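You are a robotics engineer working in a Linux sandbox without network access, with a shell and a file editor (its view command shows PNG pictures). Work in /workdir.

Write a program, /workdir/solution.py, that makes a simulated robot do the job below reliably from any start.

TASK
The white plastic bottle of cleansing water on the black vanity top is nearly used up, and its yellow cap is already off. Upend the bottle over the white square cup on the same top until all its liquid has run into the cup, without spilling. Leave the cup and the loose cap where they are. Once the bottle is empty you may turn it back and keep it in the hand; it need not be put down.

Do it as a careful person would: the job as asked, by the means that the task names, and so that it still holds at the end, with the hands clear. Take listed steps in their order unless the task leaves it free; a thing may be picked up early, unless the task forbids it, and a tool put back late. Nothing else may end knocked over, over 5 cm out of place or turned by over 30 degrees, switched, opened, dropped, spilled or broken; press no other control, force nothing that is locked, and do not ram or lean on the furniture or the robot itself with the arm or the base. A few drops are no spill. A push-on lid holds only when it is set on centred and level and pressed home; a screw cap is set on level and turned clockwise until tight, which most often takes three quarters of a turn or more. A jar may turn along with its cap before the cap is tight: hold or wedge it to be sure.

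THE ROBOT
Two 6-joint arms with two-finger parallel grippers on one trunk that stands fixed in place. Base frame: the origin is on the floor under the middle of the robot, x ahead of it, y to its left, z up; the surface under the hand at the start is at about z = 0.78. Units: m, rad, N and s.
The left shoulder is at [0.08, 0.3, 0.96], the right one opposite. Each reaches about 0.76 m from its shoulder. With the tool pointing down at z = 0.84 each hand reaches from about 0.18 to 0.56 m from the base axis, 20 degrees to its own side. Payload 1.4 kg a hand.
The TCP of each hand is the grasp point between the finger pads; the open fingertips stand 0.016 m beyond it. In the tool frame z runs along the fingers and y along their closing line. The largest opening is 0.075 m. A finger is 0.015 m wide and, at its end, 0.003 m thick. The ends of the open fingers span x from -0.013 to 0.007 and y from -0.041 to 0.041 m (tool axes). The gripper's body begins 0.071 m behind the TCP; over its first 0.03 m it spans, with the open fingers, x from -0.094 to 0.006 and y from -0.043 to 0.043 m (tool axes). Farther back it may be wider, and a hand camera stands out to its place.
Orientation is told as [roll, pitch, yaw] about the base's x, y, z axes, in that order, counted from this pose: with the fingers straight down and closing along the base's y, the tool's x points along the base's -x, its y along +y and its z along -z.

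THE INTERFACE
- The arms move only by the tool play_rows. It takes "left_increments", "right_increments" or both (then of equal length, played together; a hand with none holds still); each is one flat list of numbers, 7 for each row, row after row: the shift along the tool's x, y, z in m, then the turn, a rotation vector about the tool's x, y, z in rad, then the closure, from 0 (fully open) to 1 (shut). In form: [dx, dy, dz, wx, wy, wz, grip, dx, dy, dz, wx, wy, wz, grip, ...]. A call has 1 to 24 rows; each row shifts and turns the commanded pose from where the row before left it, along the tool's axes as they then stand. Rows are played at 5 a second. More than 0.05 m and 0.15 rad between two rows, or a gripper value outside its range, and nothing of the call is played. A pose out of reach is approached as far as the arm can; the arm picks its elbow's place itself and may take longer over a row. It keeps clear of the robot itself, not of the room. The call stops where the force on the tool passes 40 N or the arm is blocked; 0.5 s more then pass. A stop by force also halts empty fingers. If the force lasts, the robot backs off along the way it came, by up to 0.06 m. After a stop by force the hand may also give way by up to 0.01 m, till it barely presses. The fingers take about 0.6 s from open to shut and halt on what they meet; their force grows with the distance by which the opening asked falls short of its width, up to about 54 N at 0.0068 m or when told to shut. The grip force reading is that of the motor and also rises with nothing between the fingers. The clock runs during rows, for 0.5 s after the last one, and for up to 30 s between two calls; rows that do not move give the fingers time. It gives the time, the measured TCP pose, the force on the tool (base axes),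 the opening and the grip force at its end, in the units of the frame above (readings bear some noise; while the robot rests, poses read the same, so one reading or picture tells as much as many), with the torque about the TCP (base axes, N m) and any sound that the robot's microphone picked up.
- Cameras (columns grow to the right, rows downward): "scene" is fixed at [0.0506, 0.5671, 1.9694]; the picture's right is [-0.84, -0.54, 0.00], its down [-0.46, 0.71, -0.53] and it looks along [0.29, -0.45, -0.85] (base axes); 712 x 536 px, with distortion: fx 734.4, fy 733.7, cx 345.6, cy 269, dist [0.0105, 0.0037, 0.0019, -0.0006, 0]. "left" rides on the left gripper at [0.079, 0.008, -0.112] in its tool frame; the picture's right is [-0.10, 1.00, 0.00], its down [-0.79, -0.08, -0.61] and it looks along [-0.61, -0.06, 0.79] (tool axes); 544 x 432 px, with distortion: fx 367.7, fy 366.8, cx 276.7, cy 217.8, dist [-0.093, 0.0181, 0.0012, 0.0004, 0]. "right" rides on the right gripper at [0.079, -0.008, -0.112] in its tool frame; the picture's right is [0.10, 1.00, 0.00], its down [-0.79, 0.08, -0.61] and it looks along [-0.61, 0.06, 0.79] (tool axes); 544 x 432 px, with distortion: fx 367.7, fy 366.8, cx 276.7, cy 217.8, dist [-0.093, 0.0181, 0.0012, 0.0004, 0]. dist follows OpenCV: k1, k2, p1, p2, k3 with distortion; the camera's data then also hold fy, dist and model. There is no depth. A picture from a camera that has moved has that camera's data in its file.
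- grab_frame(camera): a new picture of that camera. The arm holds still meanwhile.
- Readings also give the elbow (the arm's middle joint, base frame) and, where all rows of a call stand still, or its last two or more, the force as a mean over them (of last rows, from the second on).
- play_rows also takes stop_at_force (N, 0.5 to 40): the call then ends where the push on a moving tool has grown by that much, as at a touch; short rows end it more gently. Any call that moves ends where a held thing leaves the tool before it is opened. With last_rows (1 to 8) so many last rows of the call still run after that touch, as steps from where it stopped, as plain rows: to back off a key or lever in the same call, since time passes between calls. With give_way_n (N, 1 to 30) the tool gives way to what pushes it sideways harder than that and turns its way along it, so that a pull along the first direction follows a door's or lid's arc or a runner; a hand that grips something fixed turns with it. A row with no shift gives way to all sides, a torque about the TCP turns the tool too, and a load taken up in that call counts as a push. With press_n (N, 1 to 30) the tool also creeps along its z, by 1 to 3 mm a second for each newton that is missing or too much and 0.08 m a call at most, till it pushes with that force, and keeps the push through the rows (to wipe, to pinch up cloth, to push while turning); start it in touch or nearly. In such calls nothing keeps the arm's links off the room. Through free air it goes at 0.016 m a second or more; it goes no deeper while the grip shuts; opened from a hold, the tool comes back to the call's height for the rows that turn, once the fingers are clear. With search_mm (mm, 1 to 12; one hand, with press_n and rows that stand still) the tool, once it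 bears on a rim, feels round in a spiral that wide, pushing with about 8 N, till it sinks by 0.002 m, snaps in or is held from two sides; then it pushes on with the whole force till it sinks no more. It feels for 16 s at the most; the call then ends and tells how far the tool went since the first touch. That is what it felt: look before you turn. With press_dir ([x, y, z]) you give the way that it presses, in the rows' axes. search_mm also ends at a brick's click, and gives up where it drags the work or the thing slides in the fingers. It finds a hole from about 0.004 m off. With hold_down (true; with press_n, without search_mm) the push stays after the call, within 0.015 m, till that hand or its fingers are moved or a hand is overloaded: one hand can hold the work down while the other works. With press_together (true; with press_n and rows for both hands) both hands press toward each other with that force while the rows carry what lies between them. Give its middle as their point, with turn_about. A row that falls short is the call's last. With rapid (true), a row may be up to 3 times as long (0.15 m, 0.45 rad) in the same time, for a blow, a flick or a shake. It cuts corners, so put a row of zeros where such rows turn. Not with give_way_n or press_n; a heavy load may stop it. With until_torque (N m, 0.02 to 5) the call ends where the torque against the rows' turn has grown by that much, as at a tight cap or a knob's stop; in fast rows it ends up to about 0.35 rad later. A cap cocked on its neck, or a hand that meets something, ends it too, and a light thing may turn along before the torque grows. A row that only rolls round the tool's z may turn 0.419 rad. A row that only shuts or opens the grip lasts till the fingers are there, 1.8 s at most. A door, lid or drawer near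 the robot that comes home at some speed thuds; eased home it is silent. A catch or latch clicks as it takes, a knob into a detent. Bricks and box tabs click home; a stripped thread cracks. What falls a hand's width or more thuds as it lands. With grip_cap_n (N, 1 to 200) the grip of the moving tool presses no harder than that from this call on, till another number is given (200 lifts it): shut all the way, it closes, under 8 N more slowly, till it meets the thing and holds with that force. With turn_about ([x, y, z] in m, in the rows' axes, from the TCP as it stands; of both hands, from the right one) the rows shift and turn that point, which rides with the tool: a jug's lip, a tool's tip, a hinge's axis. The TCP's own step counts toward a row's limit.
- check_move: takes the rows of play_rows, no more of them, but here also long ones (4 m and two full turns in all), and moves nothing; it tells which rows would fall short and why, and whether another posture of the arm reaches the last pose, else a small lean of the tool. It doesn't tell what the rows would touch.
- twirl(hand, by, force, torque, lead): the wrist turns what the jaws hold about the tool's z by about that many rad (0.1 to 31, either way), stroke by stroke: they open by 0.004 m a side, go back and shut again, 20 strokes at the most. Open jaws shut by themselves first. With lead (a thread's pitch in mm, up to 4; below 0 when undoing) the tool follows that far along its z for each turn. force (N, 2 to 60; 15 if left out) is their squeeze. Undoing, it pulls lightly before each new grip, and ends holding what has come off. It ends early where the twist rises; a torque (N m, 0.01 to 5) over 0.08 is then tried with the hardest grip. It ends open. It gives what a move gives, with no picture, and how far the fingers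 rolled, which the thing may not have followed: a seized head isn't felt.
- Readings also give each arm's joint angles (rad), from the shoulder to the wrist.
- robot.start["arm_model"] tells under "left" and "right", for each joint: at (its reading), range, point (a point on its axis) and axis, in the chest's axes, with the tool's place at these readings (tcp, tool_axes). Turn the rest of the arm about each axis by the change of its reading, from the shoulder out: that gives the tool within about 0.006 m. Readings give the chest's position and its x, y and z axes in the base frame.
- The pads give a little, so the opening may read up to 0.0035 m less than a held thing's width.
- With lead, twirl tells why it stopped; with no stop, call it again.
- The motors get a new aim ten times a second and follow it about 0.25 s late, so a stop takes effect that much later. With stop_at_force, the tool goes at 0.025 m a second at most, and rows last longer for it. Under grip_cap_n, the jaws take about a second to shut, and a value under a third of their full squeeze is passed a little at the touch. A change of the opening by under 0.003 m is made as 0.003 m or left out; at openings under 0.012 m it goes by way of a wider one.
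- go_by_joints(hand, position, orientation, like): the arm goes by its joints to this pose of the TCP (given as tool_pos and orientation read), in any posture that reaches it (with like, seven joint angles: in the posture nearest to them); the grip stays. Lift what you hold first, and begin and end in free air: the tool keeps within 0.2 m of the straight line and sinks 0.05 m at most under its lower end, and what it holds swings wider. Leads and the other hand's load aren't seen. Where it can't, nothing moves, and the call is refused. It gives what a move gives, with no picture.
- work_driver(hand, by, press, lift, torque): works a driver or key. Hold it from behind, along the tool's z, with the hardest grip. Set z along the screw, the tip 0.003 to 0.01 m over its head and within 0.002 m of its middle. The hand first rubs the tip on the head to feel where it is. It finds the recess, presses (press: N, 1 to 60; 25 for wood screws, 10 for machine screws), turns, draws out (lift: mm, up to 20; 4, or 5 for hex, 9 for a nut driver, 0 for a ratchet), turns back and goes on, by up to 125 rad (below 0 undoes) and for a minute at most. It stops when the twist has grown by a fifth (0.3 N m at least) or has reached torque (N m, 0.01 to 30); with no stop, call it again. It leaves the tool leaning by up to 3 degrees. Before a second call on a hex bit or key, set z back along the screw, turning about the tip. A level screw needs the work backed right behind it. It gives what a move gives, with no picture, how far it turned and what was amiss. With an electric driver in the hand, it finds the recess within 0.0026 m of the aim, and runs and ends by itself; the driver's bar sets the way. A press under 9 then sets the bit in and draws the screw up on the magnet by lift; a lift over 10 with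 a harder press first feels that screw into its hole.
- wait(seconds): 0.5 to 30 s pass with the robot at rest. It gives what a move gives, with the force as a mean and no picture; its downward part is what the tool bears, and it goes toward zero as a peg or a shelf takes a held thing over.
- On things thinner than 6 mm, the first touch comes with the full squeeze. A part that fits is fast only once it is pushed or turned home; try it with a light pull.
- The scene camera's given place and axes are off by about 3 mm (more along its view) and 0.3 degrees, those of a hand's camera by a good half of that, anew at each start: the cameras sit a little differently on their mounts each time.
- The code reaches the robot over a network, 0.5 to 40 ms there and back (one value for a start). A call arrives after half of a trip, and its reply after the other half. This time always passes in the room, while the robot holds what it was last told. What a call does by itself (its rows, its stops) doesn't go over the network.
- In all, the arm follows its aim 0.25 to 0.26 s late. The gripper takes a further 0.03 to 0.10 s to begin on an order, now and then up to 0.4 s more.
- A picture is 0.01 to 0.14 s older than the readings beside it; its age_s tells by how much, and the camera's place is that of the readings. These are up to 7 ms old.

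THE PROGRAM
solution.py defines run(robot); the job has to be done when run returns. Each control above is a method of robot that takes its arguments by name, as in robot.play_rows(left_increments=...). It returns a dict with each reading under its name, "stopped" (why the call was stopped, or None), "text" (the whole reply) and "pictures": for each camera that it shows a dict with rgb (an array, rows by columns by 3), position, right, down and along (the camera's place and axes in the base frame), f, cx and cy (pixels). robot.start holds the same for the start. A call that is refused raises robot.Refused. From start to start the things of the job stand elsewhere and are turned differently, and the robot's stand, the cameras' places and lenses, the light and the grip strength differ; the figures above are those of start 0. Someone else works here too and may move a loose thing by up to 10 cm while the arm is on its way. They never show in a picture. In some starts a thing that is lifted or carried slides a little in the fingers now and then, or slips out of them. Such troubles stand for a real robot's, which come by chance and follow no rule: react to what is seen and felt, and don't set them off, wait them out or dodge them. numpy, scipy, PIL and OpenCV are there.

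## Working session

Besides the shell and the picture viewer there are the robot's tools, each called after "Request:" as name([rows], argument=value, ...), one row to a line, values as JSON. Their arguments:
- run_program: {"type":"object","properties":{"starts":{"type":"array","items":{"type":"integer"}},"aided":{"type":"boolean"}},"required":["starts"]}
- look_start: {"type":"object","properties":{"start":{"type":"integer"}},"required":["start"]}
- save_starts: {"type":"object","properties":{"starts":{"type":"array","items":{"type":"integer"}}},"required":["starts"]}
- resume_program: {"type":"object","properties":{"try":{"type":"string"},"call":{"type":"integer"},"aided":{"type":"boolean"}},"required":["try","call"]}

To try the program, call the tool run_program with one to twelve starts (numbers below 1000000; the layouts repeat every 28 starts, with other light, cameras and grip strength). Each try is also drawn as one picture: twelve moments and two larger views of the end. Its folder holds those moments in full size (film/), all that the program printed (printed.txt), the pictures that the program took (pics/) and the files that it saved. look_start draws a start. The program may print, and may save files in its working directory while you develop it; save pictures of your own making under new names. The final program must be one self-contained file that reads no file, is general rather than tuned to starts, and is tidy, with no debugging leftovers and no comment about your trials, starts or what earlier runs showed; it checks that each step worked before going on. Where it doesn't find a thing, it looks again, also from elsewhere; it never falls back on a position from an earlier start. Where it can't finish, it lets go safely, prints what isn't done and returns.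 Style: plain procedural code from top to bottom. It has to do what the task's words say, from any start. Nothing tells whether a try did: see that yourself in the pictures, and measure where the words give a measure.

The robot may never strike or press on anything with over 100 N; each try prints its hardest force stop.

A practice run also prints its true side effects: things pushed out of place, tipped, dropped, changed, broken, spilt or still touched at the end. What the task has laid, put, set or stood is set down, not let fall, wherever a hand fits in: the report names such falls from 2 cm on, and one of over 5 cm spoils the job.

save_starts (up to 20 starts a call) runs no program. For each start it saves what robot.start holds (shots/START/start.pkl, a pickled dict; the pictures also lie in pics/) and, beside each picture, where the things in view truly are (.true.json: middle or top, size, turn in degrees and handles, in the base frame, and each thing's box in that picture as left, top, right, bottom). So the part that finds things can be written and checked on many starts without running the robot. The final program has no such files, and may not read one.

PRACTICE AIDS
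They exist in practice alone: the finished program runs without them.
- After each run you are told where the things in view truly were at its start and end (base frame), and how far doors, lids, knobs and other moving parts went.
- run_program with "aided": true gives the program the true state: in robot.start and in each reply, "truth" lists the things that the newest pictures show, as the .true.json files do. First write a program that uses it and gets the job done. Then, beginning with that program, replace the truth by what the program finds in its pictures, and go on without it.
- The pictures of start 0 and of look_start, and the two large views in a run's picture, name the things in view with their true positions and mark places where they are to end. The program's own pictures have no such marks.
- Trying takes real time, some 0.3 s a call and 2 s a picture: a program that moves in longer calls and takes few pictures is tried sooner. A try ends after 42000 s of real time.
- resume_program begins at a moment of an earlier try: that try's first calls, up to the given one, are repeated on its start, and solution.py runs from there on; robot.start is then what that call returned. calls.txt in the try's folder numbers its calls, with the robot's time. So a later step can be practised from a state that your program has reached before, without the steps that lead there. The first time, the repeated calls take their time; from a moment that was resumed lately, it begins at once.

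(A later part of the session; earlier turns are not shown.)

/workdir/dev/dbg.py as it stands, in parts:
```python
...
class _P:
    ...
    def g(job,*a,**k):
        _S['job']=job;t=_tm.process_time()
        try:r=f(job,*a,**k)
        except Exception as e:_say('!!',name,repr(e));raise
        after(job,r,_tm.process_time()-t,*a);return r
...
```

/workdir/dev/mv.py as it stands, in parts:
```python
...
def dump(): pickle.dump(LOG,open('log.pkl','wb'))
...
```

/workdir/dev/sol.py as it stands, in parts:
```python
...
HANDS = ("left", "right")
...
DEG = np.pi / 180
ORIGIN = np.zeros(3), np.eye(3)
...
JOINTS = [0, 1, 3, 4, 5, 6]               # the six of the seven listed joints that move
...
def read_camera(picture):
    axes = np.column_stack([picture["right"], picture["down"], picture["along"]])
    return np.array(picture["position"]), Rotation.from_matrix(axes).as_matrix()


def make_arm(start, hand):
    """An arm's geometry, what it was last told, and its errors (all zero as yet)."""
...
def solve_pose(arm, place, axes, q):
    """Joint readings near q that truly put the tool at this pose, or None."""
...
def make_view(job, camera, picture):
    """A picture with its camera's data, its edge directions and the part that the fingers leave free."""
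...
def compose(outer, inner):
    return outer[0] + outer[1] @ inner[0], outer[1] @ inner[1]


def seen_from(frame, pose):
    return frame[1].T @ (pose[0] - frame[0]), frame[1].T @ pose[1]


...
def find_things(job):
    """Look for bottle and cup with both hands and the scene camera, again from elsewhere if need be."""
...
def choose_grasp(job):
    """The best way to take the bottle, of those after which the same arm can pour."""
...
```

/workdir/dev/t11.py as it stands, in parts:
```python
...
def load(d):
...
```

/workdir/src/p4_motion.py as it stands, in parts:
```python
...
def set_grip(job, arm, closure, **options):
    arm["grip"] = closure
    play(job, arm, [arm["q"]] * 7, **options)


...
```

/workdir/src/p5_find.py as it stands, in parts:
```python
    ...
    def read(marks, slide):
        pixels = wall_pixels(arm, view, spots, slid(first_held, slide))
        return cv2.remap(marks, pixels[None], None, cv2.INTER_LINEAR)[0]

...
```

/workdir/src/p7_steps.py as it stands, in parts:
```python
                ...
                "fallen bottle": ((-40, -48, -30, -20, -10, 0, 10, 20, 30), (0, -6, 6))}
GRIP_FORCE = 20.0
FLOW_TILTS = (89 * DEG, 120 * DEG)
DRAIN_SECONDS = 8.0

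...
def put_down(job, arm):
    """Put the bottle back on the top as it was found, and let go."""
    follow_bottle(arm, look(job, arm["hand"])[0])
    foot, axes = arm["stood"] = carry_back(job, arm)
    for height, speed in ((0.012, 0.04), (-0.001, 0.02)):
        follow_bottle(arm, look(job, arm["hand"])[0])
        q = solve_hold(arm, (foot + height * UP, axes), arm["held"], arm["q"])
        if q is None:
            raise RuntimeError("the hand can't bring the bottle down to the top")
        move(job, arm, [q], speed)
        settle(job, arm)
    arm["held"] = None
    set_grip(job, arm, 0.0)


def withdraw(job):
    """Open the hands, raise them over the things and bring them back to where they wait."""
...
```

View /workdir/pics/v.png

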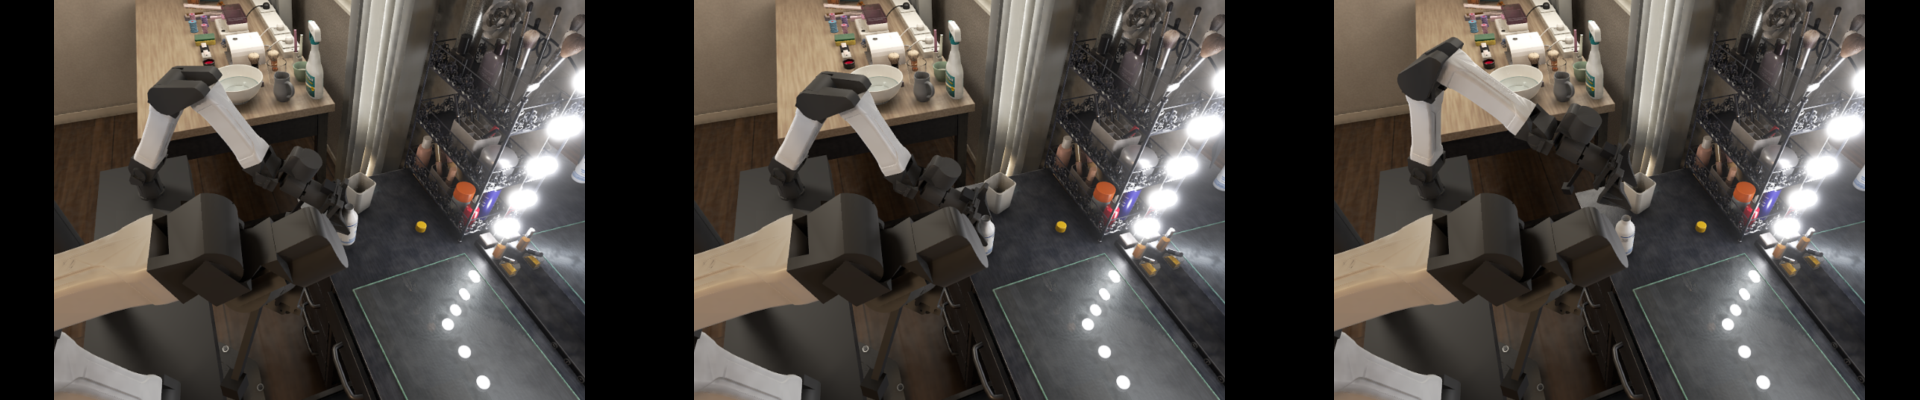

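```bash
cd /workdir; python - <<'E'
p='src/p7_steps.py';s=open(p).read()
s=s.replace('''GRIP_FORCE = 20.0
''','''GRIP_FORCE = 20.0
LOOSE_GRIP = 0.28                       # the closure at which the fingers are just clear of the bottle
''')
s=s.replace('''    """Put the bottle back on the top as it was found, and let go."""''','''    """Put the bottle back on the top as it was found, and let go: a little at first, so that it comes to rest."""''')
s=s.replace('''    arm["held"] = None
    set_grip(job, arm, 0.0)

''','''    arm["held"] = None
    set_grip(job, arm, LOOSE_GRIP)
    set_grip(job, arm, 0.0)

''')
open(p,'w').write(s)
E
diff src_v3/p7_steps.py src/p7_steps.py; grep -a "rack\|GRASP" runs/045_start160/out.txt | cut -c1-300; cat runs/044_start160/printed.txt; cat src/p5_find.py src/p6_plan.py
```

```text
7a8
> LOOSE_GRIP = 0.28                       # the closure at which the fingers are just clear of the bottle
181c182
<     """Put the bottle back on the top as it was found, and let go."""
---
>     """Put the bottle back on the top as it was found, and let go: a little at first, so that it comes to rest."""
191a193
>     set_grip(job, arm, LOOSE_GRIP)
rack [708.7 150.3] {'left': array([-0.2,  0.3,  0.1, -1.2,  1.1,  1.5]), 'right': array([ 0.1,  0.2, -0. , -0.5,  1.8, -1.6])}
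[21 t26] GRASP left -20 25 8.5
Trouble: neither hand can take the bottle and upend it over the cup
Done: the bottle was upended over the cup and has drained.


# ---------------------------------------------------------------- finding the things

# Views over the top for the left hand (the right one mirrors them): eye, target, roll.
SURVEY = [((0.36, 0.34, 1.10), (0.54, 0.04, 0.82), 0.0), ((0.32, 0.22, 1.15), (0.53, -0.02, 0.82), 0.5),
          ((0.27, 0.14, 1.16), (0.58, 0.02, 0.82), 0.0), ((0.22, 0.22, 1.10), (0.58, 0.00, 0.83), -0.4)]
SECOND_SURVEY = [((0.24, 0.30, 1.08), (0.42, 0.12, 0.82), 0.0), ((0.20, 0.16, 1.10), (0.42, -0.08, 0.82), 0.0),
                 ((0.34, 0.14, 1.12), (0.68, 0.10, 0.82), 0.0), ((0.36, 0.30, 1.08), (0.64, -0.10, 0.82), 0.0)]


def survey(job, arm, spots):
    """Look over the top from several postures, and end where the hand waits."""
    mirror = np.array([1, arm["side"], 1])
    postures = [look_posture(arm, mirror * eye, mirror * target, arm["side"] * roll) for eye, target, roll in spots]
    arm["grip"] = 0.9
    views = []
    for q in [*postures, watch_posture(arm)]:
        if q is not None:
            move(job, arm, [q])
            views += look(job, arm["hand"])
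    return views


def evidence(sightings):
    return sum((sighting["score"] - 0.3) * sighting["shown"] for sighting in sightings)


def best_place(job, views, shape, area):
    """Where in the area a shape shows best, and its sightings there."""
    found = search_top(job, views, shape, *area)
    places = [found + [0, 0, 0, yaw] for yaw in SHAPES[shape]["turns"]]
    return max(({"shape": shape, "place": place, "sightings": sight(job, views, shape, resting(shape, place), 0.012)}
                for place in places), key=lambda stand: evidence(stand["sightings"]))


def locate(job, name, views):
    """Find a thing anywhere on the top, upright or else fallen over. Tells whether it shows."""
    for shape in THINGS[name]:
        stand = best_place(job, views, shape, (SEARCH_X, SEARCH_Y))
        if evidence(stand["sightings"]) > 0.8:
            job["stand"][name] = stand
            job["stands"].append(stand)
            return True
    return False


def locate_again(job, name, views):
    """Find a thing where it was or near there, and keep the sightings. Tells whether it shows.

    job["stand"][name] stays the same entry as long as the thing stays in its place.
    """
    known = job["stand"][name]
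    pose = resting(known["shape"], known["place"])
    near = sight(job, views, known["shape"], pose, 0.008)
    there = [sighting for sighting in near if np.linalg.norm(misfit(job, sighting, pose)) < 6]
    if not len(there) == len(near) > 1:
        stand = best_place(job, views, known["shape"], [(at - 0.14, at + 0.14) for at in known["place"][:2]])
        if evidence(there) <= max(0.8 * evidence(stand["sightings"]), 0.1):
            if evidence(stand["sightings"]) < 0.3:
                return False
            job["stand"][name] = stand
            job["stands"].append(stand)
            return True
    known["sightings"] += there
    return True


def find_rack(job):
    """The front left corner of the rack behind the things, from the features that the surveys matched."""
    points = [np.zeros((0, 3))]
    for pair in job["pairs"]:
        origin, base, first, second = rays_in_room(job, pair)
        across = np.cross(unit(first), unit(second)) + 1e-9
        spread = np.linalg.norm(across, axis=1)
        depth = (np.cross(base, unit(second)) * across).sum(axis=1) / spread ** 2
        meet = (spread > 0.12) & (np.abs(across @ base) / spread < 0.005 * depth)
        points.append((origin + unit(first) * depth[:, None])[meet])
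    x, y, z = np.vstack(points).T
    last = np.max([stand["place"][:2] for stand in job["stand"].values()], axis=0)
    behind = (z > TOP_Z + 0.025) & (x > last[0] + 0.04) & (x < 1.05) & (y > -0.15) & (y < 0.35)
    if behind.sum() < 12:
        return last + [0.08, 0.08]
    front = np.percentile(x[behind], 20) - 0.004
    return np.array([front, max(np.percentile(y[behind & (x < front + 0.06)], 95), last[1] + 0.03)])


def find_things(job):
    """Look for bottle and cup with both hands and the scene camera, again from elsewhere if need be."""
    job["stand"], views = {}, []
    for spots in (SURVEY, SECOND_SURVEY):
        for arm in job["arms"].values():
            own = survey(job, arm, spots)
            pairs = match_features(own)
            if not arm["guess"].any():
                calibrate_wrist(job, arm, pairs)
            job["pairs"] += pairs
            views += own
        views += look(job, "scene")
        missing = [name for name in THINGS if name not in job["stand"] and not locate(job, name, views)]
        if not missing:
            adjust(job)
            job["rack"] = find_rack(job)
            return
    raise RuntimeError(f"no {' and no '.join(missing)} is in sight")


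def has_moved(job, views, needed=None):
    """Look whether the things still stand in their places. The hands may hide any but the needed one."""
    before = dict(job["stand"])
    for name in before:
        if not locate_again(job, name, views) and name == needed:
            raise RuntimeError(f"the {name} is no longer in sight")
    adjust(job)
    return any(np.linalg.norm(job["stand"][name]["place"][:2] - old["place"][:2]) > 0.008
               for name, old in before.items())


# ---------------------------------------------------------------- following the bottle in the hand

def between_pads(pose):
    """The bottle's pose in the tool's frame, once the pads have centred it."""
    return pose[0] * [1, 0, 1], turn([0, np.arctan2(pose[1][0, 2], pose[1][2, 2]), 0])


BOTTLE_WALL = round_rings([(z, BOTTLE_RADIUS) for z in np.arange(0.008, 0.086, 0.0007)], 120)
SLIDE_SIZES = np.array([0.005, 0.002, 5 * DEG, 3 * DEG])     # down its axis, out of the fingers, pivot and spin


def label_marks(view, blur):
    """The edges of the print that run across the held bottle, which light and gloss change little."""
    log = np.log(view["red"] + 15)
    detail = cv2.GaussianBlur(log, (0, 0), blur) - cv2.GaussianBlur(log, (0, 0), blur, sigmaY=2.5 * blur)
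    slope = cv2.Sobel(detail, -1, 0, 1) * blur / 8
    return slope / np.hypot(slope, 0.04) * view["load"]


def wall_pixels(arm, view, spots, held):
    foot, axes = seen_from(camera_on_tool(arm), held)
    return np.float32(to_pixels(view, spots @ axes.T + foot))


def note_label(arm, view):
    """Keep the picture of the freshly gripped bottle, the spots of its wall in it, and whether they bear print."""
    to_eye = unit(seen_from(arm["held"], camera_on_tool(arm))[0] - BOTTLE_WALL)
    spots = BOTTLE_WALL[(to_eye * BOTTLE_WALL)[:, :2].sum(axis=1) > 0.3 * BOTTLE_RADIUS]
    spots = spots[sample(view["load"], wall_pixels(arm, view, spots, arm["held"])) > 0]
    marks = sample(label_marks(view, 1.3), wall_pixels(arm, view, spots, arm["held"]))
    arm["label"], arm["printed"], arm["slide"] = (view, spots, arm["held"]), marks @ marks > 45, np.zeros(4)


def slid(held, slide):
    """The bottle's pose in the tool's frame after a slide, given in units of SLIDE_SIZES."""
    down, out, pivot, spin = slide * SLIDE_SIZES
    return compose(compose((np.zeros(3), turn([0, pivot, 0])), held), ([out, 0, -down], turn(spin * UP)))


def slide_by_label(arm, view):
    """The slide that lays the label of the first picture over this one, or None where none does.

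    A slide down the axis and a pivot look much alike, so the search starts from several pivots.
    """
    first_view, spots, first_held = arm["label"]

    def read(marks, slide):
        pixels = wall_pixels(arm, view, spots, slid(first_held, slide))
        return cv2.remap(marks, pixels[None], None, cv2.INTER_LINEAR)[0]

    def misses(slide):
        return np.r_[read(now, slide) - first, 1.5 * (slide - arm["slide"])]

    def refined(guesses):
        origin = min(guesses, key=lambda slide: np.linalg.norm(misses(slide))) - 1
        return origin + least_squares(lambda step: misses(origin + step), np.ones(4), diff_step=0.01, max_nfev=12).x

    def match(slide):
        marks = read(now, slide)
        return marks @ first / np.sqrt((marks @ marks + 1) * (first @ first))

    groups = [[arm["slide"] + [down, 0, pivot, 0] for down in np.arange(-5, 8, 0.25)] for pivot in range(-3, 4)]
    for blur in (4.0, 2.5, 1.3):
        first, now = read(label_marks(first_view, blur), np.zeros(4)), label_marks(view, blur)
        groups = [[refined(guesses)] for guesses in groups]
    best = max([refined([arm["slide"]])] + [guesses[0] for guesses in groups],
               key=lambda slide: match(slide) - 0.01 * np.linalg.norm(slide - arm["slide"]))
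    return best if match(best) > 0.35 else None


def slide_by_outline(arm, view):
    """The slide as the bottle's outline shows it, or None. That is less exact, so small changes don't count."""
    camera, first_held = camera_on_tool(arm), arm["label"][2]
    view = {**view, "free": view["free"] + view["load"]}
    guesses = [seen_from(camera, slid(first_held, arm["slide"] + [down, 0, 0, 0])) for down in (0, -2.5, 2.5, 5)]
    fit, *others = [fit_outline(view, "bottle", pose, 0.01) for pose in guesses]
    for other in filter(None, others):
        if fit is None or other["score"] > fit["score"] + 0.1:
            fit = other
    if fit is None or fit["score"] < FAINT_SCORE:
        return None
    if fit["score"] < CLEAR_SCORE:
        return arm["slide"]

    def misses(step):
        seen = seen_from(camera, slid(first_held, arm["slide"] + step))
        return np.r_[step / 2, fit["rows"] @ change_between(fit["pose"], seen) + fit["rest"]]

    step = least_squares(misses, np.zeros(4)).x
    return arm["slide"] + step * (np.abs(step) > 1) * [1, 0, 1, 0]


def follow_bottle(arm, view):
    """Follow the held bottle, which may slide or turn between the pads. Tells whether the hand's view shows it."""
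    slide = slide_by_label(arm, view) if arm["printed"] else slide_by_outline(arm, view)
    if slide is not None:
        arm["slide"], arm["held"] = slide, between_pads(slid(arm["label"][2], slide))
    return slide is not None


def has_slid(job, arm, views):
    """Look whether the bottle has slid in the hand, whose own view comes first. The hold has to be sound."""
    before = arm["held"]
    pose = compose(true_tool(arm, read_joints(job["reply"], arm["hand"])), before)
    if not follow_bottle(arm, views[0]) and not sight(job, views[1:], "bottle", pose, 0.012):
        raise RuntimeError("the bottle no longer sits in the hand as it was taken")
    down, out, _, _ = arm["slide"] * SLIDE_SIZES
    if down > 0.016 or out > 0.006:
        raise RuntimeError("the bottle has slid to the edge of the pads")
    return np.linalg.norm(change_between(before, arm["held"]) * [1, 1, 1, 0.1, 0.1, 0.1]) > 0.004


# ---------------------------------------------------------------- planning

GRASP_HEIGHT = 0.065
GRASP_DEPTH = -0.003                      # how far the TCP goes beyond the bottle's axis
HELD_WIDTH = 0.046
LIP_LEAD = 0.014                          # the lip stays this far short of the cup's middle
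CURTAIN_CORNER = (-0.12, 0.125)           # from the rack's front left corner
READY_TILT = 68 * DEG                     # the little liquid that is left stays in up to this tilt
EMPTY_TILT = 128 * DEG                    # from here on the bottle's shoulder holds nothing back

# Upending takes two turns of the wrist, which keep the gripper above the stream: its last joint rolls
# almost to the stop, then its middle joint swings aside. A stage on this way is the wrist's slope, swing
# and roll, and how far short of the cup's middle it aims. The flatter ways are for a cup that is far off.
POUR_WAYS = [between(np.array([[5 * DEG, 0, 0, 0], [first * DEG, -0.4, 0.4, 0], [first * DEG, -0.4, 1.99, 0],
                               [last * DEG, -1.37, 1.99, short]]), 9) * [1, side, side, 1]
             for first, last, short in ((62, 62, 0), (54, 54, 0), (52, 44, 0.004), (46, 35, 0.014))
             for side in (1, -1)]

# Balls (x, y, z, radius) that cover the gripper's body and its camera, in the tool's frame.
BODY_BALLS = np.array([[-0.043, 0, -0.11, 0.035], [-0.043, 0, -0.167, 0.04], [0.04, 0, -0.12, 0.02],
                       [0.087, 0.008, -0.122, 0.023], [0.087, -0.008, -0.122, 0.023]]
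                      + [[x, y, -0.075, 0.012] for x in (-0.085, -0.043, 0) for y in (-0.035, 0, 0.035)])
BOTTLE_SKIN = round_rings([(z, np.interp(z, *np.transpose(BOTTLE_PROFILE)))
                           for z in np.r_[0:0.08:0.016, 0.08:BOTTLE_HEIGHT:10j]], 20)


def hand_balls(held):
    """Balls that cover a hand, open or with the bottle at the pose held, in the tool's frame."""
    points = [] if held is None else [BOTTLE_SKIN @ held[1].T + held[0]]
    for side in (1, -1):
        corners = finger_corners(0.075 if held is None else HELD_WIDTH, side)
        points.append([(a + b) / 2 for a, b in itertools.combinations_with_replacement(corners, 2)])
        points.append(between(corners[[0, 3, 4, 5]], 6))
    points = np.vstack(points)
    return np.vstack([BODY_BALLS, np.column_stack([points, np.zeros(len(points))])])


def arm_balls(arm, q, hand):
    """The centres and radii of the hand's balls and of balls over forearm and wrist, in the base frame."""
    tool, axes, points, directions = true_chain(arm, q)
    motor = points[4] + 0.025 * directions[4] * np.sign(directions[4] @ (points[4] - points[3]))
    links = np.vstack([np.linspace(points[2], points[3], 5), motor, points[5]])
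    return np.vstack([links, tool + hand[:, :3] @ axes.T]), np.r_[np.full(len(links), 0.04), hand[:, 3]]


def beside(job, name, points):
    """How far points are outside of a thing's ground plan."""
    stand = job["stand"][name]
    half_x, half_y, corner = SHAPES[stand["shape"]]["plan"]
    offsets = np.abs((points - stand["place"][:3]) @ turn(stand["place"][3] * UP))[:, :2]
    return np.linalg.norm(np.maximum(offsets + corner - [half_x, half_y], 0), axis=1) - corner


def clearance(job, arm, postures, held=None, things=("cup",)):
    """The least room on the way through the postures: to top, other arm, rack, curtain and things."""
    other = job["arms"][OTHER[arm["hand"]]]
    others, other_radii = arm_balls(other, other["q"], BODY_BALLS)
    hand, rooms = hand_balls(held), []
    for q in between(postures, 5):
        centres, radii = arm_balls(arm, q, hand)
        gaps = [centres[:, 2] - TOP_Z, (cdist(centres, others) - other_radii).min(axis=1) - 0.06,
                job["rack"][0] - centres[:, 0],
                np.linalg.norm(np.maximum(job["rack"] + CURTAIN_CORNER - centres[:, :2], 0), axis=1)]
        for name in things:
            above = centres[:, 2] - TOP_Z - SHAPES[job["stand"][name]["shape"]]["height"]
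            gaps.append(np.hypot(np.maximum(beside(job, name, centres), 0), np.maximum(above, 0)))
        rooms.append((np.min(gaps, axis=0) - radii).min())
    return min(rooms)


def tilt_of(arm, q, held):
    return np.arccos(np.clip(compose(true_tool(arm, q), held)[1][2, 2], -1, 1))


def lift_poses(bottle):
    """The poses of the bottle as it is lifted from this one. A fallen bottle rises mouth first."""
    foot, axes = bottle
    righting = 0.6 * np.cross(axes[:, 2], UP)
    return [(foot + height * UP, turn(part * righting) @ axes) for height, part in ((0.06, 0.6), (0.125, 1.0))]


def solve_hold(arm, bottle, held, q):
    """Joint readings near q that put the held bottle at this pose, or None."""
    return None if q is None else solve_pose(arm, *compose(bottle, seen_from(held, ORIGIN)), q)


def plan_grasp(job, arm, swing, pitch):
    """Postures to take the bottle with the tool swung round it and pitched toward its foot, or None."""
    stand = job["stand"]["bottle"]
    foot, axes = resting(stand["shape"], stand["place"])
    middle = foot + axes @ THING_MIDDLE
    bearing = np.arctan2(*(middle - arm["points"][0])[1::-1])
    axes = (turn(bearing * UP) if stand["shape"] == "bottle" else axes) @ turn(swing * UP)
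    tool = np.array([GRASP_DEPTH, 0, GRASP_HEIGHT]), turn([0, pitch - np.pi / 2, 0]) @ FINGERS_DOWN
    held = seen_from(tool, ORIGIN)
    eye = middle + turn((bearing + np.clip(swing, -0.6, 0.6)) * UP) @ [-0.29, 0, 0.98 - middle[2]]
    postures = [look_posture(arm, eye, middle)]
    approach = [(foot - back * axes[:, 0] + up * UP, axes) for back, up in ((0.075, 0.005), (0.04, 0.002), (0, 0))]
    for bottle in approach + lift_poses((foot, axes)):
        postures.append(solve_hold(arm, bottle, held, postures[-1]))
    if postures[-1] is None:
        return None
    room = min(clearance(job, arm, [watch_posture(arm), *postures[:2]], things=THINGS),
               clearance(job, arm, postures[1:4]), clearance(job, arm, postures[4:], held))
    if room < 0.003:
        return None
    cost = (100 * max(0.03 - room, 0) + 300 * max(0.012 - room, 0) + 2 * swing ** 2
            + 4 * max(postures[1][2] - 2.5, 0) + 4 * max(0.9 - postures[-1][2], 0))
    return {"arm": arm, "swing": swing, "pitch": pitch, "look": postures[:1], "before": postures[1:2],
            "reach": postures[2:4], "lift": postures[4:], "held": held, "cost": cost}


def lip_of(bottle):
    """The lowest point of the mouth of the bottle at this pose, and its axis."""
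    axis = bottle[1][:, 2]
    return bottle[0] + BOTTLE_HEIGHT * axis - NECK_RADIUS * unit(UP - axis[2] * axis), axis


def pour_posture(job, arm, held, stage, height=0.0):
    """The posture at this stage with the lip over the cup, as low as the hand can go, or None.

    The liquid leaves the lip as a fan of drops, so the hand keeps closest to the rim while it runs.
    """
    slope, swing, roll, short = stage
    aim, hand = job["stand"]["cup"]["place"][:3] - [short, 0, 0], hand_balls(held)
    q = np.array([0.5, 0.6, 1.5, 0.0, np.pi / 2 + swing, roll])
    for _ in range(25):
        q[3] = np.pi / 2 + slope - q[1] - q[2]
        tool, axes, points, directions = true_chain(arm, q)
        lip, axis = lip_of(compose((tool, axes), held))
        shift = np.r_[(aim - LIP_LEAD * axis - lip)[:2], 0]
        centres = tool + hand[:, :3] @ axes.T + shift
        gap = np.interp(np.arccos(axis[2]) / DEG, [72, 90, 112, 132], [0.018, 0.007, 0.007, 0.014])
        allowed = CUP_HEIGHT + gap - 1.5 * np.maximum(beside(job, "cup", centres) - hand[:, 3] - gap, 0)
        shift[2] = height + (TOP_Z + np.maximum(allowed, 0.025) + hand[:, 3] - centres[:, 2]).max()
        if np.linalg.norm(shift) < 3e-4:
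            return q if np.allclose(q, within_range(arm, q)) else None
        moves = np.cross(directions, lip - points)
        step = np.linalg.solve(np.column_stack([moves[0], moves[1] - moves[3], moves[2] - moves[3]]), shift)
        q[:3] += step * min(1.0, 0.4 / np.abs(step).max())
        q[2] = max(q[2], 0.3)
    return None


def plan_pour(job, arm, held, way):
    """The stages of this way that upend the bottle over the cup, and a posture to begin from, or None."""
    stages, postures = [], []
    for stage in way:
        q = pour_posture(job, arm, held, stage)
        if q is not None and tilt_of(arm, q, held) < READY_TILT:
            stages, postures = [stage], [q]
        elif (postures and q is not None and tilt_of(arm, q, held) > tilt_of(arm, postures[-1], held)
              and clearance(job, arm, [postures[-1], q], held) > 0.004):
            stages.append(stage)
            postures.append(q)
        elif postures:
            break
    if not postures or tilt_of(arm, postures[-1], held) < EMPTY_TILT + 2 * DEG:
        return None
    above = (pour_posture(job, arm, held, stages[0], height) for height in (0.08, 0.06, 0.04))
    ready = next((q for q in above if q is not None and clearance(job, arm, [q, postures[0]], held) > 0.008), None)
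    if ready is None:
        return None
    room = clearance(job, arm, [ready, *postures], held, things=())
    cost = (8 * (np.pi - tilt_of(arm, postures[-1], held)) + 100 * max(0.025 - room, 0)
            + 2 * max(0.9 - min(q[2] for q in postures), 0) + 0.5 * (way[0][2] < 0))
    return {"stages": stages, "ready": ready, "cost": cost}


def cheapest_first(plans):
    return sorted(filter(None, plans), key=lambda plan: plan["cost"])


def plan_carry(job, arm, held, start, end):
    """Postures from start to end that keep clear of everything and the liquid in, or None."""
    tilt_limit = np.pi if job["emptied"] else READY_TILT + 5 * DEG
    for rise in (0.0, 0.03, 0.06, 0.09):
        way = [start, *[raised(arm, q, rise) for q in (start, end)], end]
        if (all(q is not None for q in way) and clearance(job, arm, way[1:3], held) > 0.018
                and max(tilt_of(arm, q, held) for q in between(way[1:3], 8)) < tilt_limit):
            return way[1:]
    return None
```

```bash
cd /workdir; cat src/p2_vision.py src/p3_calib.py
```

```text
# ---------------------------------------------------------------- outlines in pictures

def round_rings(profile, count=40):
    angles = np.arange(count) * 2 * np.pi / count
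    return np.array([[r * np.cos(a), r * np.sin(a), z] for z, r in profile for a in angles])


def square_ring(z, half_x, half_y, corner):
    """A rectangle with rounded corners."""
    angles = (np.arange(24) + 0.5) * np.pi / 12
    x, y = np.cos(angles), np.sin(angles)
    return np.column_stack([np.sign(x) * (half_x - corner) + corner * x,
                            np.sign(y) * (half_y - corner) + corner * y, np.full(24, z)])


# Each shape: the corners of its convex parts, the inner edge of its opening, its pose at rest on the top, the
# yaws to search and the turns to try from the best one, and its height and ground plan (half sides, corner).
SHAPES = {
    "bottle": {"parts": [round_rings(BOTTLE_PROFILE[:-1]), round_rings(BOTTLE_PROFILE[-2:])],
               "opening": round_rings([(BOTTLE_HEIGHT, NECK_RADIUS - 0.0005)]),
               "rest": ORIGIN, "yaws": [0.0], "turns": [0.0],
               "height": BOTTLE_HEIGHT, "plan": (BOTTLE_RADIUS,) * 3},
    "cup": {"parts": [np.vstack([square_ring(0.0046, 0.0312, 0.0291, 0.0123),
                                 square_ring(CUP_HEIGHT, 0.0361, 0.0341, 0.012)])],
            "opening": square_ring(CUP_HEIGHT, 0.0322, 0.0302, 0.0082),
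            "rest": ORIGIN, "yaws": np.arange(0, 90, 15) * DEG, "turns": [0.0, 90 * DEG],
            "height": CUP_HEIGHT, "plan": (0.0361, 0.0341, 0.012)},
}
SHAPES["fallen bottle"] = {
    **SHAPES["bottle"], "rest": (np.array([-BOTTLE_HEIGHT / 2, 0, BOTTLE_RADIUS]), turn([0, 90 * DEG, 0])),
    "yaws": np.arange(0, 360, 12) * DEG, "turns": np.arange(-8, 9, 4) * DEG,
    "height": 2 * BOTTLE_RADIUS, "plan": (BOTTLE_HEIGHT / 2, BOTTLE_RADIUS, 0.005)}
THINGS = {"bottle": ("bottle", "fallen bottle"), "cup": ("cup",)}


def finger_corners(width, side):
    """The corners of one finger, in the tool's frame."""
    corners = np.array([[-0.005, 0.001, 0.018], [0.007, 0.001, 0.018], [0.007, 0.012, -0.02],
                        [-0.035, 0.004, -0.005], [-0.065, 0.01, -0.026], [-0.094, 0.0, -0.047],
                        [-0.094, 0.02, -0.05], [-0.045, 0.026, -0.05], [0.007, 0.03, -0.05],
                        [0.007, 0.0, -0.05]])
    return (corners + [0, width / 2, 0]) * [1, side, 1]


def to_pixels(view, points):
    """Where points, given in the camera's frame, show in its picture."""
    depth = np.maximum(points[..., 2], 0.01)
    x, y = points[..., 0] / depth, points[..., 1] / depth
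    k1, k2, p1, p2, k3 = view["dist"]
    r = np.minimum(x * x + y * y, 1.6)
    bent = [x * k + 2 * p1 * x * y + p2 * (r + 2 * x * x), y * k + p1 * (r + 2 * y * y) + 2 * p2 * x * y]
    return np.stack(bent, axis=-1) * view["focal"] + view["centre"]


def load_parts(arm):
    """The corners of the held bottle's parts, in the tool's frame."""
    return [part @ arm["held"][1].T + arm["held"][0] for part in SHAPES["bottle"]["parts"] if arm["held"]]


def covered(view, camera, parts, margin=6):
    """The pixels that these convex parts hide from a camera, whose pose is given in the parts' frame."""
    mask = np.zeros_like(view["free"])
    for corners in parts:
        pixels = to_pixels(view, (corners - camera[0]) @ camera[1])
        cv2.fillConvexPoly(mask, cv2.convexHull(pixels.astype(np.int32)), 1)
    return cv2.dilate(mask, np.ones((2 * margin + 1,) * 2, np.uint8))


def make_view(job, camera, picture):
    """A picture with its camera's data, its edge directions and the part that the fingers leave free."""
    grey = picture["rgb"].astype(np.float32).mean(axis=2)
    view = {"camera": camera, "pose": read_camera(picture),
            "focal": np.array([picture["f"], picture.get("fy", picture["f"])]),
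            "centre": np.array([picture["cx"], picture["cy"]]),
            "dist": np.array(picture.get("dist", np.zeros(5)), float),
            "grey": cv2.GaussianBlur((grey + 5) ** 0.75, (0, 0), 0.8),
            "red": np.float32(picture["rgb"][..., 0]), "free": np.zeros(grey.shape, np.uint8), "load": 0}
    view["free"][3:-3, 3:-3] = 1
    if camera in HANDS:
        arm = job["arms"][camera]
        view["q"] = read_joints(job["reply"], camera)
        palm = np.array([[x, y, -0.056] for x in (-0.094, 0.008) for y in (-0.06, 0.06)])
        width, mount = job["reply"][camera + "_gripper_width"], (arm["camera"], arm["camera_axes"])
        view["free"] &= 1 - covered(view, mount, [palm, finger_corners(width, 1), finger_corners(width, -1)])
        view["load"] = view["free"] & covered(view, mount, load_parts(arm))
    log = cv2.GaussianBlur(np.log(grey + 15), (0, 0), 0.9)
    gx, gy = cv2.Sobel(log, -1, 1, 0) / 8, cv2.Sobel(log, -1, 0, 1) / 8
    size = np.sqrt(gx * gx + gy * gy + 0.025 ** 2)
    gx, gy = gx / size, gy / size
    edges = cv2.GaussianBlur(np.dstack([gx, gy, gx * gx - gy * gy, 2 * gx * gy]), (0, 0), 1.0)
    view["edges"] = edges * view["free"][..., None]
    view["free"] -= view["load"]
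    return view


def viewpoint(view):
    """A view without its pictures: what view_pose needs."""
    return {key: view.get(key) for key in ("camera", "pose", "q")}


def view_pose(job, view):
    """Where the camera truly was, by the present calibration."""
    if view["camera"] == "scene":
        errors = job["scene_errors"]
        return view["pose"][0] + errors[:3], turn(errors[3:]) @ view["pose"][1]
    arm = job["arms"][view["camera"]]
    return compose(true_tool(arm, view["q"]), camera_on_tool(arm))


def compose(outer, inner):
    return outer[0] + outer[1] @ inner[0], outer[1] @ inner[1]


def seen_from(frame, pose):
    return frame[1].T @ (pose[0] - frame[0]), frame[1].T @ pose[1]


def resting(shape, place):
    """The pose of a shape that rests at place = (x, y, z, yaw)."""
    return compose((place[:3], turn(place[3] * UP)), SHAPES[shape]["rest"])


def walk_hull(view, corners, pose, step):
    """Points along the outline of a convex part, their outward normals, and the outline in pixels."""
    def pixels_of(points):
        return to_pixels(view, points @ pose[1].T + pose[0])

    seen = corners @ pose[1].T + pose[0]
    hull = cv2.convexHull(np.float32(seen[:, :2] / np.maximum(seen[:, 2:], 0.01)), returnPoints=False).ravel()
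    loop = corners[np.r_[hull, hull[0]]]
    border = pixels_of(loop)
    way = np.r_[0, np.cumsum(np.linalg.norm(np.diff(border, axis=0), axis=1))]
    count = int(np.clip(way[-1] / step, 4, 400))
    stations = (np.arange(count) + 0.5) * way[-1] / count
    behind, points, ahead = [np.column_stack([np.interp((stations + d) % way[-1], way, c) for c in loop.T])
                             for d in (-0.7, 0.0, 0.7)]
    tangents = pixels_of(ahead) - pixels_of(behind) + 1e-9
    return points, unit(tangents[:, ::-1] * [1, -1]), np.float32(border)


def outline(view, shape, pose, step):
    """A thing's edges at a pose in the camera's frame: points on it, and normals from light to dark."""
    def depth_inside(points, border):
        pixels = to_pixels(view, points @ pose[1].T + pose[0]).tolist()
        return np.array([cv2.pointPolygonTest(border, pixel, True) for pixel in pixels])

    parts = [walk_hull(view, corners, pose, step) for corners in SHAPES[shape]["parts"]]
    edges = []
    for part in parts:
        keep = np.ones(len(part[0]), bool)
        for other in parts:
            if other is not part:
                keep &= depth_inside(part[0], other[2]) < -0.5
        edges.append((part[0][keep], part[1][keep]))
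    opening = SHAPES[shape]["opening"]
    if unit(pose[1] @ opening.mean(axis=0) + pose[0]) @ pose[1][:, 2] < -0.25:
        points, normals, _ = walk_hull(view, opening, pose, step)
        keep = np.max([depth_inside(points, part[2]) for part in parts], axis=0) > 2.0
        edges.append((points[keep], -normals[keep]))
    return np.vstack([e[0] for e in edges]), np.vstack([e[1] for e in edges])


def sample(image, pixels):
    columns = np.clip(pixels[..., 0] + 0.5, 0, image.shape[1] - 1).astype(int)
    rows = np.clip(pixels[..., 1] + 0.5, 0, image.shape[0] - 1).astype(int)
    return image[rows, columns]


def edge_score(view, points, normals):
    """How well the picture's edges follow an outline: about 0 by chance, 1 at best."""
    nx, ny = normals.T
    wanted = np.column_stack([-0.3 * nx, -0.3 * ny, 0.7 * (nx * nx - ny * ny), 1.4 * nx * ny])
    return np.einsum("...ij,ij->...", sample(view["edges"], to_pixels(view, points)), wanted) / len(normals)


def nearest_edges(view, pixels, normals, reach):
    """The clearest edge across the outline within reach pixels of each point, and a weight for it."""
    offsets = np.arange(-reach - 1, reach + 1.01, 0.5)
    profile = 0
    for aside in (-1, 0, 1):
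        spots = np.float32((pixels + aside * normals[:, ::-1] * [1, -1])[:, None] + offsets[:, None] * normals[:, None])
        profile = profile + cv2.remap(view["grey"], spots[..., 0], spots[..., 1], cv2.INTER_LINEAR,
                                      borderMode=cv2.BORDER_REPLICATE) / 3
    drop = profile[:, :-2] - profile[:, 2:]
    strength, offsets = np.maximum(drop, -0.6 * drop), offsets[2:-2]
    before, here, after = strength[:, :-2], strength[:, 1:-1], strength[:, 2:]
    merit = np.sqrt(here) * ((here >= before) & (here > after)) * np.exp(-0.6 * (offsets / reach) ** 2)
    best = np.arange(len(pixels)), merit.argmax(axis=1)
    bend = np.minimum(before[best] - 2 * here[best] + after[best], -1e-6)
    shifts = offsets[best[1]] + 0.25 * np.clip((before[best] - after[best]) / bend, -1, 1)
    weights = np.clip(here[best] - 0.2, 0, 1) * (merit[best] > 0) * sample(view["free"], pixels)
    return pixels + shifts[:, None] * normals, weights


THING_MIDDLE = np.array([0.0, 0.0, 0.06])
CLEAR_SCORE, FAINT_SCORE = 0.48, 0.36


def nudged(pose, change):
    """A pose, shifted by change[:3] and turned about the thing's middle by change[3:]."""
    axes = turn(change[3:]) @ pose[1]
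    return pose[0] + change[:3] + (pose[1] - axes) @ THING_MIDDLE, axes


def change_between(start, end):
    return np.r_[end[0] - start[0] + (end[1] - start[1]) @ THING_MIDDLE, turn_between(start[1], end[1])]


def fit_outline(view, shape, pose, slack):
    """Fit a thing's outline to the picture, from a pose that is up to slack (m) off.

    Gives None where too little of it shows, else the fitted pose in the camera's frame, its
    edge score, and the linear misfit (rows @ change + rest, in standard deviations) around it.
    """
    middle = pose[0] + pose[1] @ THING_MIDDLE
    if middle[2] < 0.05:
        return None
    points, normals = outline(view, shape, pose, 3.0)
    points = points @ pose[1].T + pose[0]
    if sample(view["free"], to_pixels(view, points)).mean() < 0.35:
        return None
    distance = np.linalg.norm(middle)
    steps = np.linspace(-slack, slack, 2 * int(slack * view["focal"][0] / distance / 1.5) + 3)
    shifts = np.array([[x, y, 0] + ahead * slack * unit(middle) for x in steps for y in steps for ahead in (-1, 0, 1)])
    scores = edge_score(view, points[::2] + shifts[:, None], normals[::2])
    change = np.r_[shifts[np.argmax(scores - 0.03 * (shifts ** 2).sum(axis=1) / slack ** 2)], 0, 0, 0]
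    leeway = np.r_[[2 * slack] * 3, [0.04] * 3] + np.r_[0, 0, 0, 0.1 * np.abs(pose[1][:, 2])]
    for reach in (4, 3, 2, 2):
        now = nudged(pose, change)
        points, normals = outline(view, shape, now, 3.0)
        pixels = to_pixels(view, points @ now[1].T + now[0])
        targets, weights = nearest_edges(view, pixels, normals, reach)
        moved = [nudged(now, 1e-5 * e) for e in np.eye(6)]
        slopes = np.column_stack([((to_pixels(view, points @ m[1].T + m[0]) - pixels) * normals).sum(axis=1) / 1e-5
                                  for m in moved])
        misses, step = ((pixels - targets) * normals).sum(axis=1), np.zeros(6)
        for _ in range(8):
            trust = weights / np.hypot(1, (slopes @ step + misses) / (0.25 * reach))
            step = -np.linalg.lstsq(np.vstack([slopes * trust[:, None], np.diag(1 / leeway)]),
                                    np.r_[misses * trust, change / leeway], rcond=None)[0]
        change = change + step
    pose = nudged(pose, change)
    points = points @ pose[1].T + pose[0]
    shown = sample(view["free"], to_pixels(view, points)).mean()
    if shown < 0.35:
        return None
    basis, rows = np.linalg.qr(slopes * trust[:, None])
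    floor = np.r_[[0.0005 + 0.003 * distance] * 2, 0.0005 + 0.008 * distance, [0.01] * 3]
    whiten = np.linalg.inv(np.linalg.cholesky(np.eye(6) + (rows * floor ** 2) @ rows.T))
    return {"view": viewpoint(view), "pose": pose, "shown": shown, "score": edge_score(view, points, normals) / shown,
            "rows": whiten @ rows, "rest": whiten @ basis.T @ ((slopes @ step + misses) * trust)}


def sight(job, views, shape, pose, slack):
    """The outlines that clearly show a thing near this pose in the base frame."""
    fits = [fit_outline(view, shape, seen_from(view_pose(job, view), pose), slack) for view in views]
    return [fit for fit in fits if fit and fit["score"] > CLEAR_SCORE]


def misfit(job, sighting, pose):
    """How far a pose in the base frame is from what a fitted outline showed."""
    seen = seen_from(view_pose(job, sighting["view"]), pose)
    return sighting["rows"] @ change_between(sighting["pose"], seen) + sighting["rest"]


def search_top(job, views, shape, x_range, y_range):
    """The place in this area where the views best support a shape's outline."""
    cell, tile = 0.004, 12
    xs, ys = [np.arange(np.ceil((high - low) / cell / tile) * tile) * cell + low for low, high in (x_range, y_range)]
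    grid = np.stack(np.meshgrid(xs, ys, [TOP_Z], indexing="ij"), axis=-1)[:, :, 0]
    yaws = SHAPES[shape]["yaws"]
    support = np.zeros((len(yaws), len(xs), len(ys)))
    for view in views:
        camera = view_pose(job, view)
        scores = np.zeros_like(support)
        for i, j in itertools.product(range(0, len(xs), tile), range(0, len(ys), tile)):
            feet = (grid[i:i + tile, j:j + tile] - camera[0]) @ camera[1]
            foot = feet.mean(axis=(0, 1))
            if foot[2] < 0.08 or not sample(view["free"], to_pixels(view, feet + camera[1][2] * 0.06)).any():
                continue
            for k, yaw in enumerate(yaws):
                shift, axes = compose((np.zeros(3), camera[1].T), resting(shape, np.r_[0, 0, 0, yaw]))
                points, normals = outline(view, shape, (foot + shift, axes), 0.007 * view["focal"][0] / foot[2])
                points = feet[:, :, None] + (points @ axes.T + shift)
                scores[k, i:i + tile, j:j + tile] = edge_score(view, points, normals)
        support += np.maximum(maximum_filter(scores, size=(1, 5, 5)) - 0.15, 0) + 0.1 * scores
    k, i, j = np.unravel_index(support.argmax(), support.shape)
    return np.r_[grid[i, j], yaws[k]]


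# ---------------------------------------------------------------- calibration

def match_features(views):
    """For each two views, the rays (in each camera's frame) to the features that both show."""
    detector = cv2.SIFT_create(nfeatures=1500, contrastThreshold=0.015)
    found = []
    for view in views:
        image = np.uint8(255 * (view["grey"] / view["grey"].max()) ** 0.8)
        spots, descriptors = detector.detectAndCompute(image, cv2.erode(view["free"], np.ones((9, 9), np.uint8)))
        if len(spots) > 1:
            lens = np.vstack([np.column_stack([np.diag(view["focal"]), view["centre"]]), UP])
            flat = cv2.undistortPoints(np.array([[s.pt] for s in spots]), lens, view["dist"])[:, 0]
            found.append((viewpoint(view), np.column_stack([flat, np.ones(len(flat))]), descriptors))
    pairs = []
    for (view_a, rays_a, described_a), (view_b, rays_b, described_b) in itertools.combinations(found, 2):
        matches = [best for best, second in cv2.BFMatcher().knnMatch(described_a, described_b, k=2)
                   if best.distance < 0.72 * second.distance]
        pairs.append((view_a, view_b, rays_a[[m.queryIdx for m in matches]], rays_b[[m.trainIdx for m in matches]]))
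    return pairs


def rays_in_room(job, pair):
    """The first camera's place, the way from it to the second, and both cameras' rays in the base frame."""
    (place_a, axes_a), (place_b, axes_b) = view_pose(job, pair[0]), view_pose(job, pair[1])
    return place_a, place_b - place_a, pair[2] @ axes_a.T, pair[3] @ axes_b.T


def calibrate_wrist(job, arm, pairs):
    """Find an arm's joint offsets roughly: the rays to one feature from several postures have to meet."""
    def misses(scaled, tolerance):
        arm["errors"] = np.r_[scaled, np.zeros(len(ARM_ERROR_SIZES) - 6)] * ARM_ERROR_SIZES
        rows = [1.5 * scaled]
        for pair in pairs:
            _, base, first, second = rays_in_room(job, pair)
            across = np.cross(base, first), np.cross(base, second)
            off_line = (across[0] * second).sum(axis=1) / np.linalg.norm(np.hstack(across), axis=1) / tolerance
            rows.append(off_line / np.hypot(1, off_line))
        return np.concatenate(rows)

    scaled = np.zeros(6)
    for tolerance in (0.033, 0.014, 0.0055):
        scaled = least_squares(misses, scaled, args=(tolerance,), max_nfev=30).x
    arm["errors"] = arm["guess"] = np.r_[0, 0, 0, scaled[3:], np.zeros(len(ARM_ERROR_SIZES) - 6)] * ARM_ERROR_SIZES


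def tempered(miss):
    """A misfit that counts for less where it is too large to be noise."""
    return miss / (1 + miss @ miss / 16) ** 0.35


def adjust(job):
    """Fit the errors of arms and cameras, and the places of the things, to all sightings so far."""
    arms, stands = list(job["arms"].values()), job["stands"]
    arm_sizes = np.minimum(ARM_ERROR_SIZES, 1.5 * DEG)
    sizes = np.r_[np.tile(arm_sizes, 2), SCENE_ERROR_SIZES, np.tile([0.1, 0.1, 0.002, 1.0], len(stands))]
    expected = np.concatenate([arm["guess"] for arm in arms] + [np.zeros(6)]
                              + [[*stand["place"][:2], TOP_Z, stand["place"][3]] for stand in stands])
    present = np.concatenate([arm["errors"] for arm in arms] + [job["scene_errors"]] + [s["place"] for s in stands])
    count = len(arm_sizes)

    def misses(scaled):
        values = expected + scaled * sizes
        arms[0]["errors"], arms[1]["errors"], job["scene_errors"], places = np.split(
            values, [count, 2 * count, 2 * count + 6])
        rows = [scaled]
        for stand, place in zip(stands, places.reshape(-1, 4)):
            stand["place"] = place
            pose = resting(stand["shape"], place)
            rows += [tempered(misfit(job, sighting, pose)) for sighting in stand["sightings"]]
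        return np.concatenate(rows)

    misses(least_squares(misses, (present - expected) / sizes, max_nfev=8).x)
```

```bash
cd /workdir; ls runs/044_start160 runs/044_start160/pics | head -60 | tr '\n' ' '; cat runs/044_start160/pics/002_left.json | head -c 1500; echo; head -40 runs/044_start160/calls.txt | tr '\n' ';'; grep -ln "class .*Robot\|class Replay\|class R" dev/*.py | head
```

```text
runs/044_start160: calls.txt film film.png pics printed.txt solution.py  runs/044_start160/pics: 000_left.json 000_left.png 000_right.json 000_right.png 000_scene.json 000_scene.png 002_left.json 002_left.png 005_left.json 005_left.png 007_left.json 007_left.png 009_left.json 009_left.png 012_left.json 012_left.png 014_right.json 014_right.png 017_right.json 017_right.png 019_right.json 019_right.png 021_right.json 021_right.png 024_right.json 024_right.png 025_scene.json 025_scene.png 028_left.json 028_left.png 030_left.json 030_left.png 032_left.json 032_left.png 035_left.json 035_left.png 037_left.json 037_left.png 039_right.json 039_right.png 042_right.json 042_right.png 044_right.json 044_right.png 046_right.json 046_right.png 049_right.json 049_right.png 050_scene.json 050_scene.png 054_left.json {"position": [0.3599, 0.3409, 1.0981], "right": [0.853, 0.5219, -0.0061], "down": [0.2122, -0.336, 0.9176], "along": [0.4769, -0.7841, -0.3974], "f": 367.7, "cx": 276.7, "cy": 217.8, "fy": 366.8, "dist": [-0.093, 0.0181, 0.0012, 0.0004, 0], "model": "radial", "age_s": 0.035}
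1 3.2 s play_rows;2 3.2 s grab_frame;3 5.2 s play_rows;4 5.2 s grab_frame;5 8.1 s play_rows;6 8.2 s grab_frame;7 10.1 s play_rows;8 10.1 s grab_frame;9 12.5 s play_rows;10 12.5 s grab_frame;11 16.3 s play_rows;12 16.3 s grab_frame;13 18.3 s play_rows;14 18.3 s grab_frame;15 21.2 s play_rows;16 21.3 s grab_frame;17 23.2 s play_rows;18 23.3 s grab_frame;19 25.6 s play_rows;20 25.6 s grab_frame;21 26.4 s grab_frame;22 45.7 s play_rows;23 45.7 s grab_frame;24 47.7 s play_rows;25 47.7 s grab_frame;26 50.7 s play_rows;27 50.7 s grab_frame;28 52.6 s play_rows;29 52.7 s grab_frame;30 55.0 s play_rows;31 55.0 s grab_frame;32 57.5 s play_rows;33 57.5 s grab_frame;34 59.5 s play_rows;35 59.5 s grab_frame;36 62.5 s play_rows;37 62.5 s grab_frame;38 64.5 s play_rows;39 64.5 s grab_frame;40 66.8 s play_rows;dev/mock.py
```

Request:
save_starts(starts=[160])

```text
shots/160: start.pkl, pics/000_scene.true.json, pics/000_right.true.json, pics/000_left.true.json
```

```bash
cd /workdir; cat src/p*.py > dev/sol.py; cat > dev/t76.py <<'E'
import sys,pickle,json,glob,os
sys.path.insert(0,'dev')
from sol import *
import sol
from PIL import Image
np.set_printoptions(precision=3,suppress=True,linewidth=200)
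run_,st=sys.argv[1],sys.argv[2]
start=pickle.load(open(f'shots/{st}/start.pkl','rb'))
job={"reply":dict(start),"arms":{h:make_arm(start,h) for h in HANDS},"scene_errors":np.zeros(6),"stands":[],"pairs":[],"emptied":False}
files=[f for f in sorted(glob.glob(f'runs/{run_}_start{st}/pics/*.png')) if not os.path.basename(f).startswith('000')]
clean={h:make_arm(start,h) for h in HANDS}
def fake_move(job,arm,ps,*a):arm['q']=ps[-1]
def fake_look(job,*cs):
    out=[]
    for c in cs:
        f=files.pop(0);assert c in f,(c,f)
        p=json.load(open(f[:-4]+'.json'));p['rgb']=np.array(Image.open(f).convert('RGB'))
        if c in HANDS:
            a=clean[c];tool=compose(read_camera(p),seen_from((a['camera'],a['camera_axes']),ORIGIN))
            q=solve_pose(a,*tool,job['arms'][c]['q'].copy());full=np.zeros(7);full[JOINTS]=q
            job['reply'][c+'_joint angles']=full;job['reply'][c+'_gripper_width']=0.0075
        out.append(make_view(job,c,p))
    return out
sol.move=fake_move;sol.look=fake_look
for k in range(2):
    find_things(job)
    print({n:(s['shape'],s['place'],len(s['sightings'])) for n,s in job['stand'].items()},'rack',job['rack'],{h:a['errors'][:6]/DEG for h,a in job['arms'].items()})
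    try:g=choose_grasp(job);print(g['arm']['hand'],g['swing']/DEG,g['pitch']/DEG,g['cost'])
    except RuntimeError as e:
        print(e);pickle.dump(job,open('dev/job160.pkl','wb'))
E
sleep 5; export OMP_NUM_THREADS=1 OPENBLAS_NUM_THREADS=1; ls shots/160; python dev/t76.py 044 160
```

```text
pics
start.pkl
{'bottle': ('bottle', array([ 0.39 , -0.065,  0.78 ,  0.006]), 10), 'cup': ('cup', array([0.597, 0.121, 0.779, 1.566]), 9)} rack [0.704 0.158] {'left': array([-0.176,  0.162,  0.067, -1.097,  1.232,  1.629]), 'right': array([ 0.028,  0.22 , -0.009, -0.443,  1.635, -1.892])}
left -20.0 25.0 8.867985593031536
{'bottle': ('bottle', array([ 0.39 , -0.065,  0.78 ,  0.011]), 10), 'cup': ('cup', array([0.597, 0.121, 0.779, 1.568]), 11)} rack [0.708 0.182] {'left': array([-0.239,  0.269,  0.012, -1.138,  1.224,  1.666]), 'right': array([-0.089,  0.255,  0.016, -0.483,  1.524, -2.016])}
left -20.0 25.0 8.492470321577686
```

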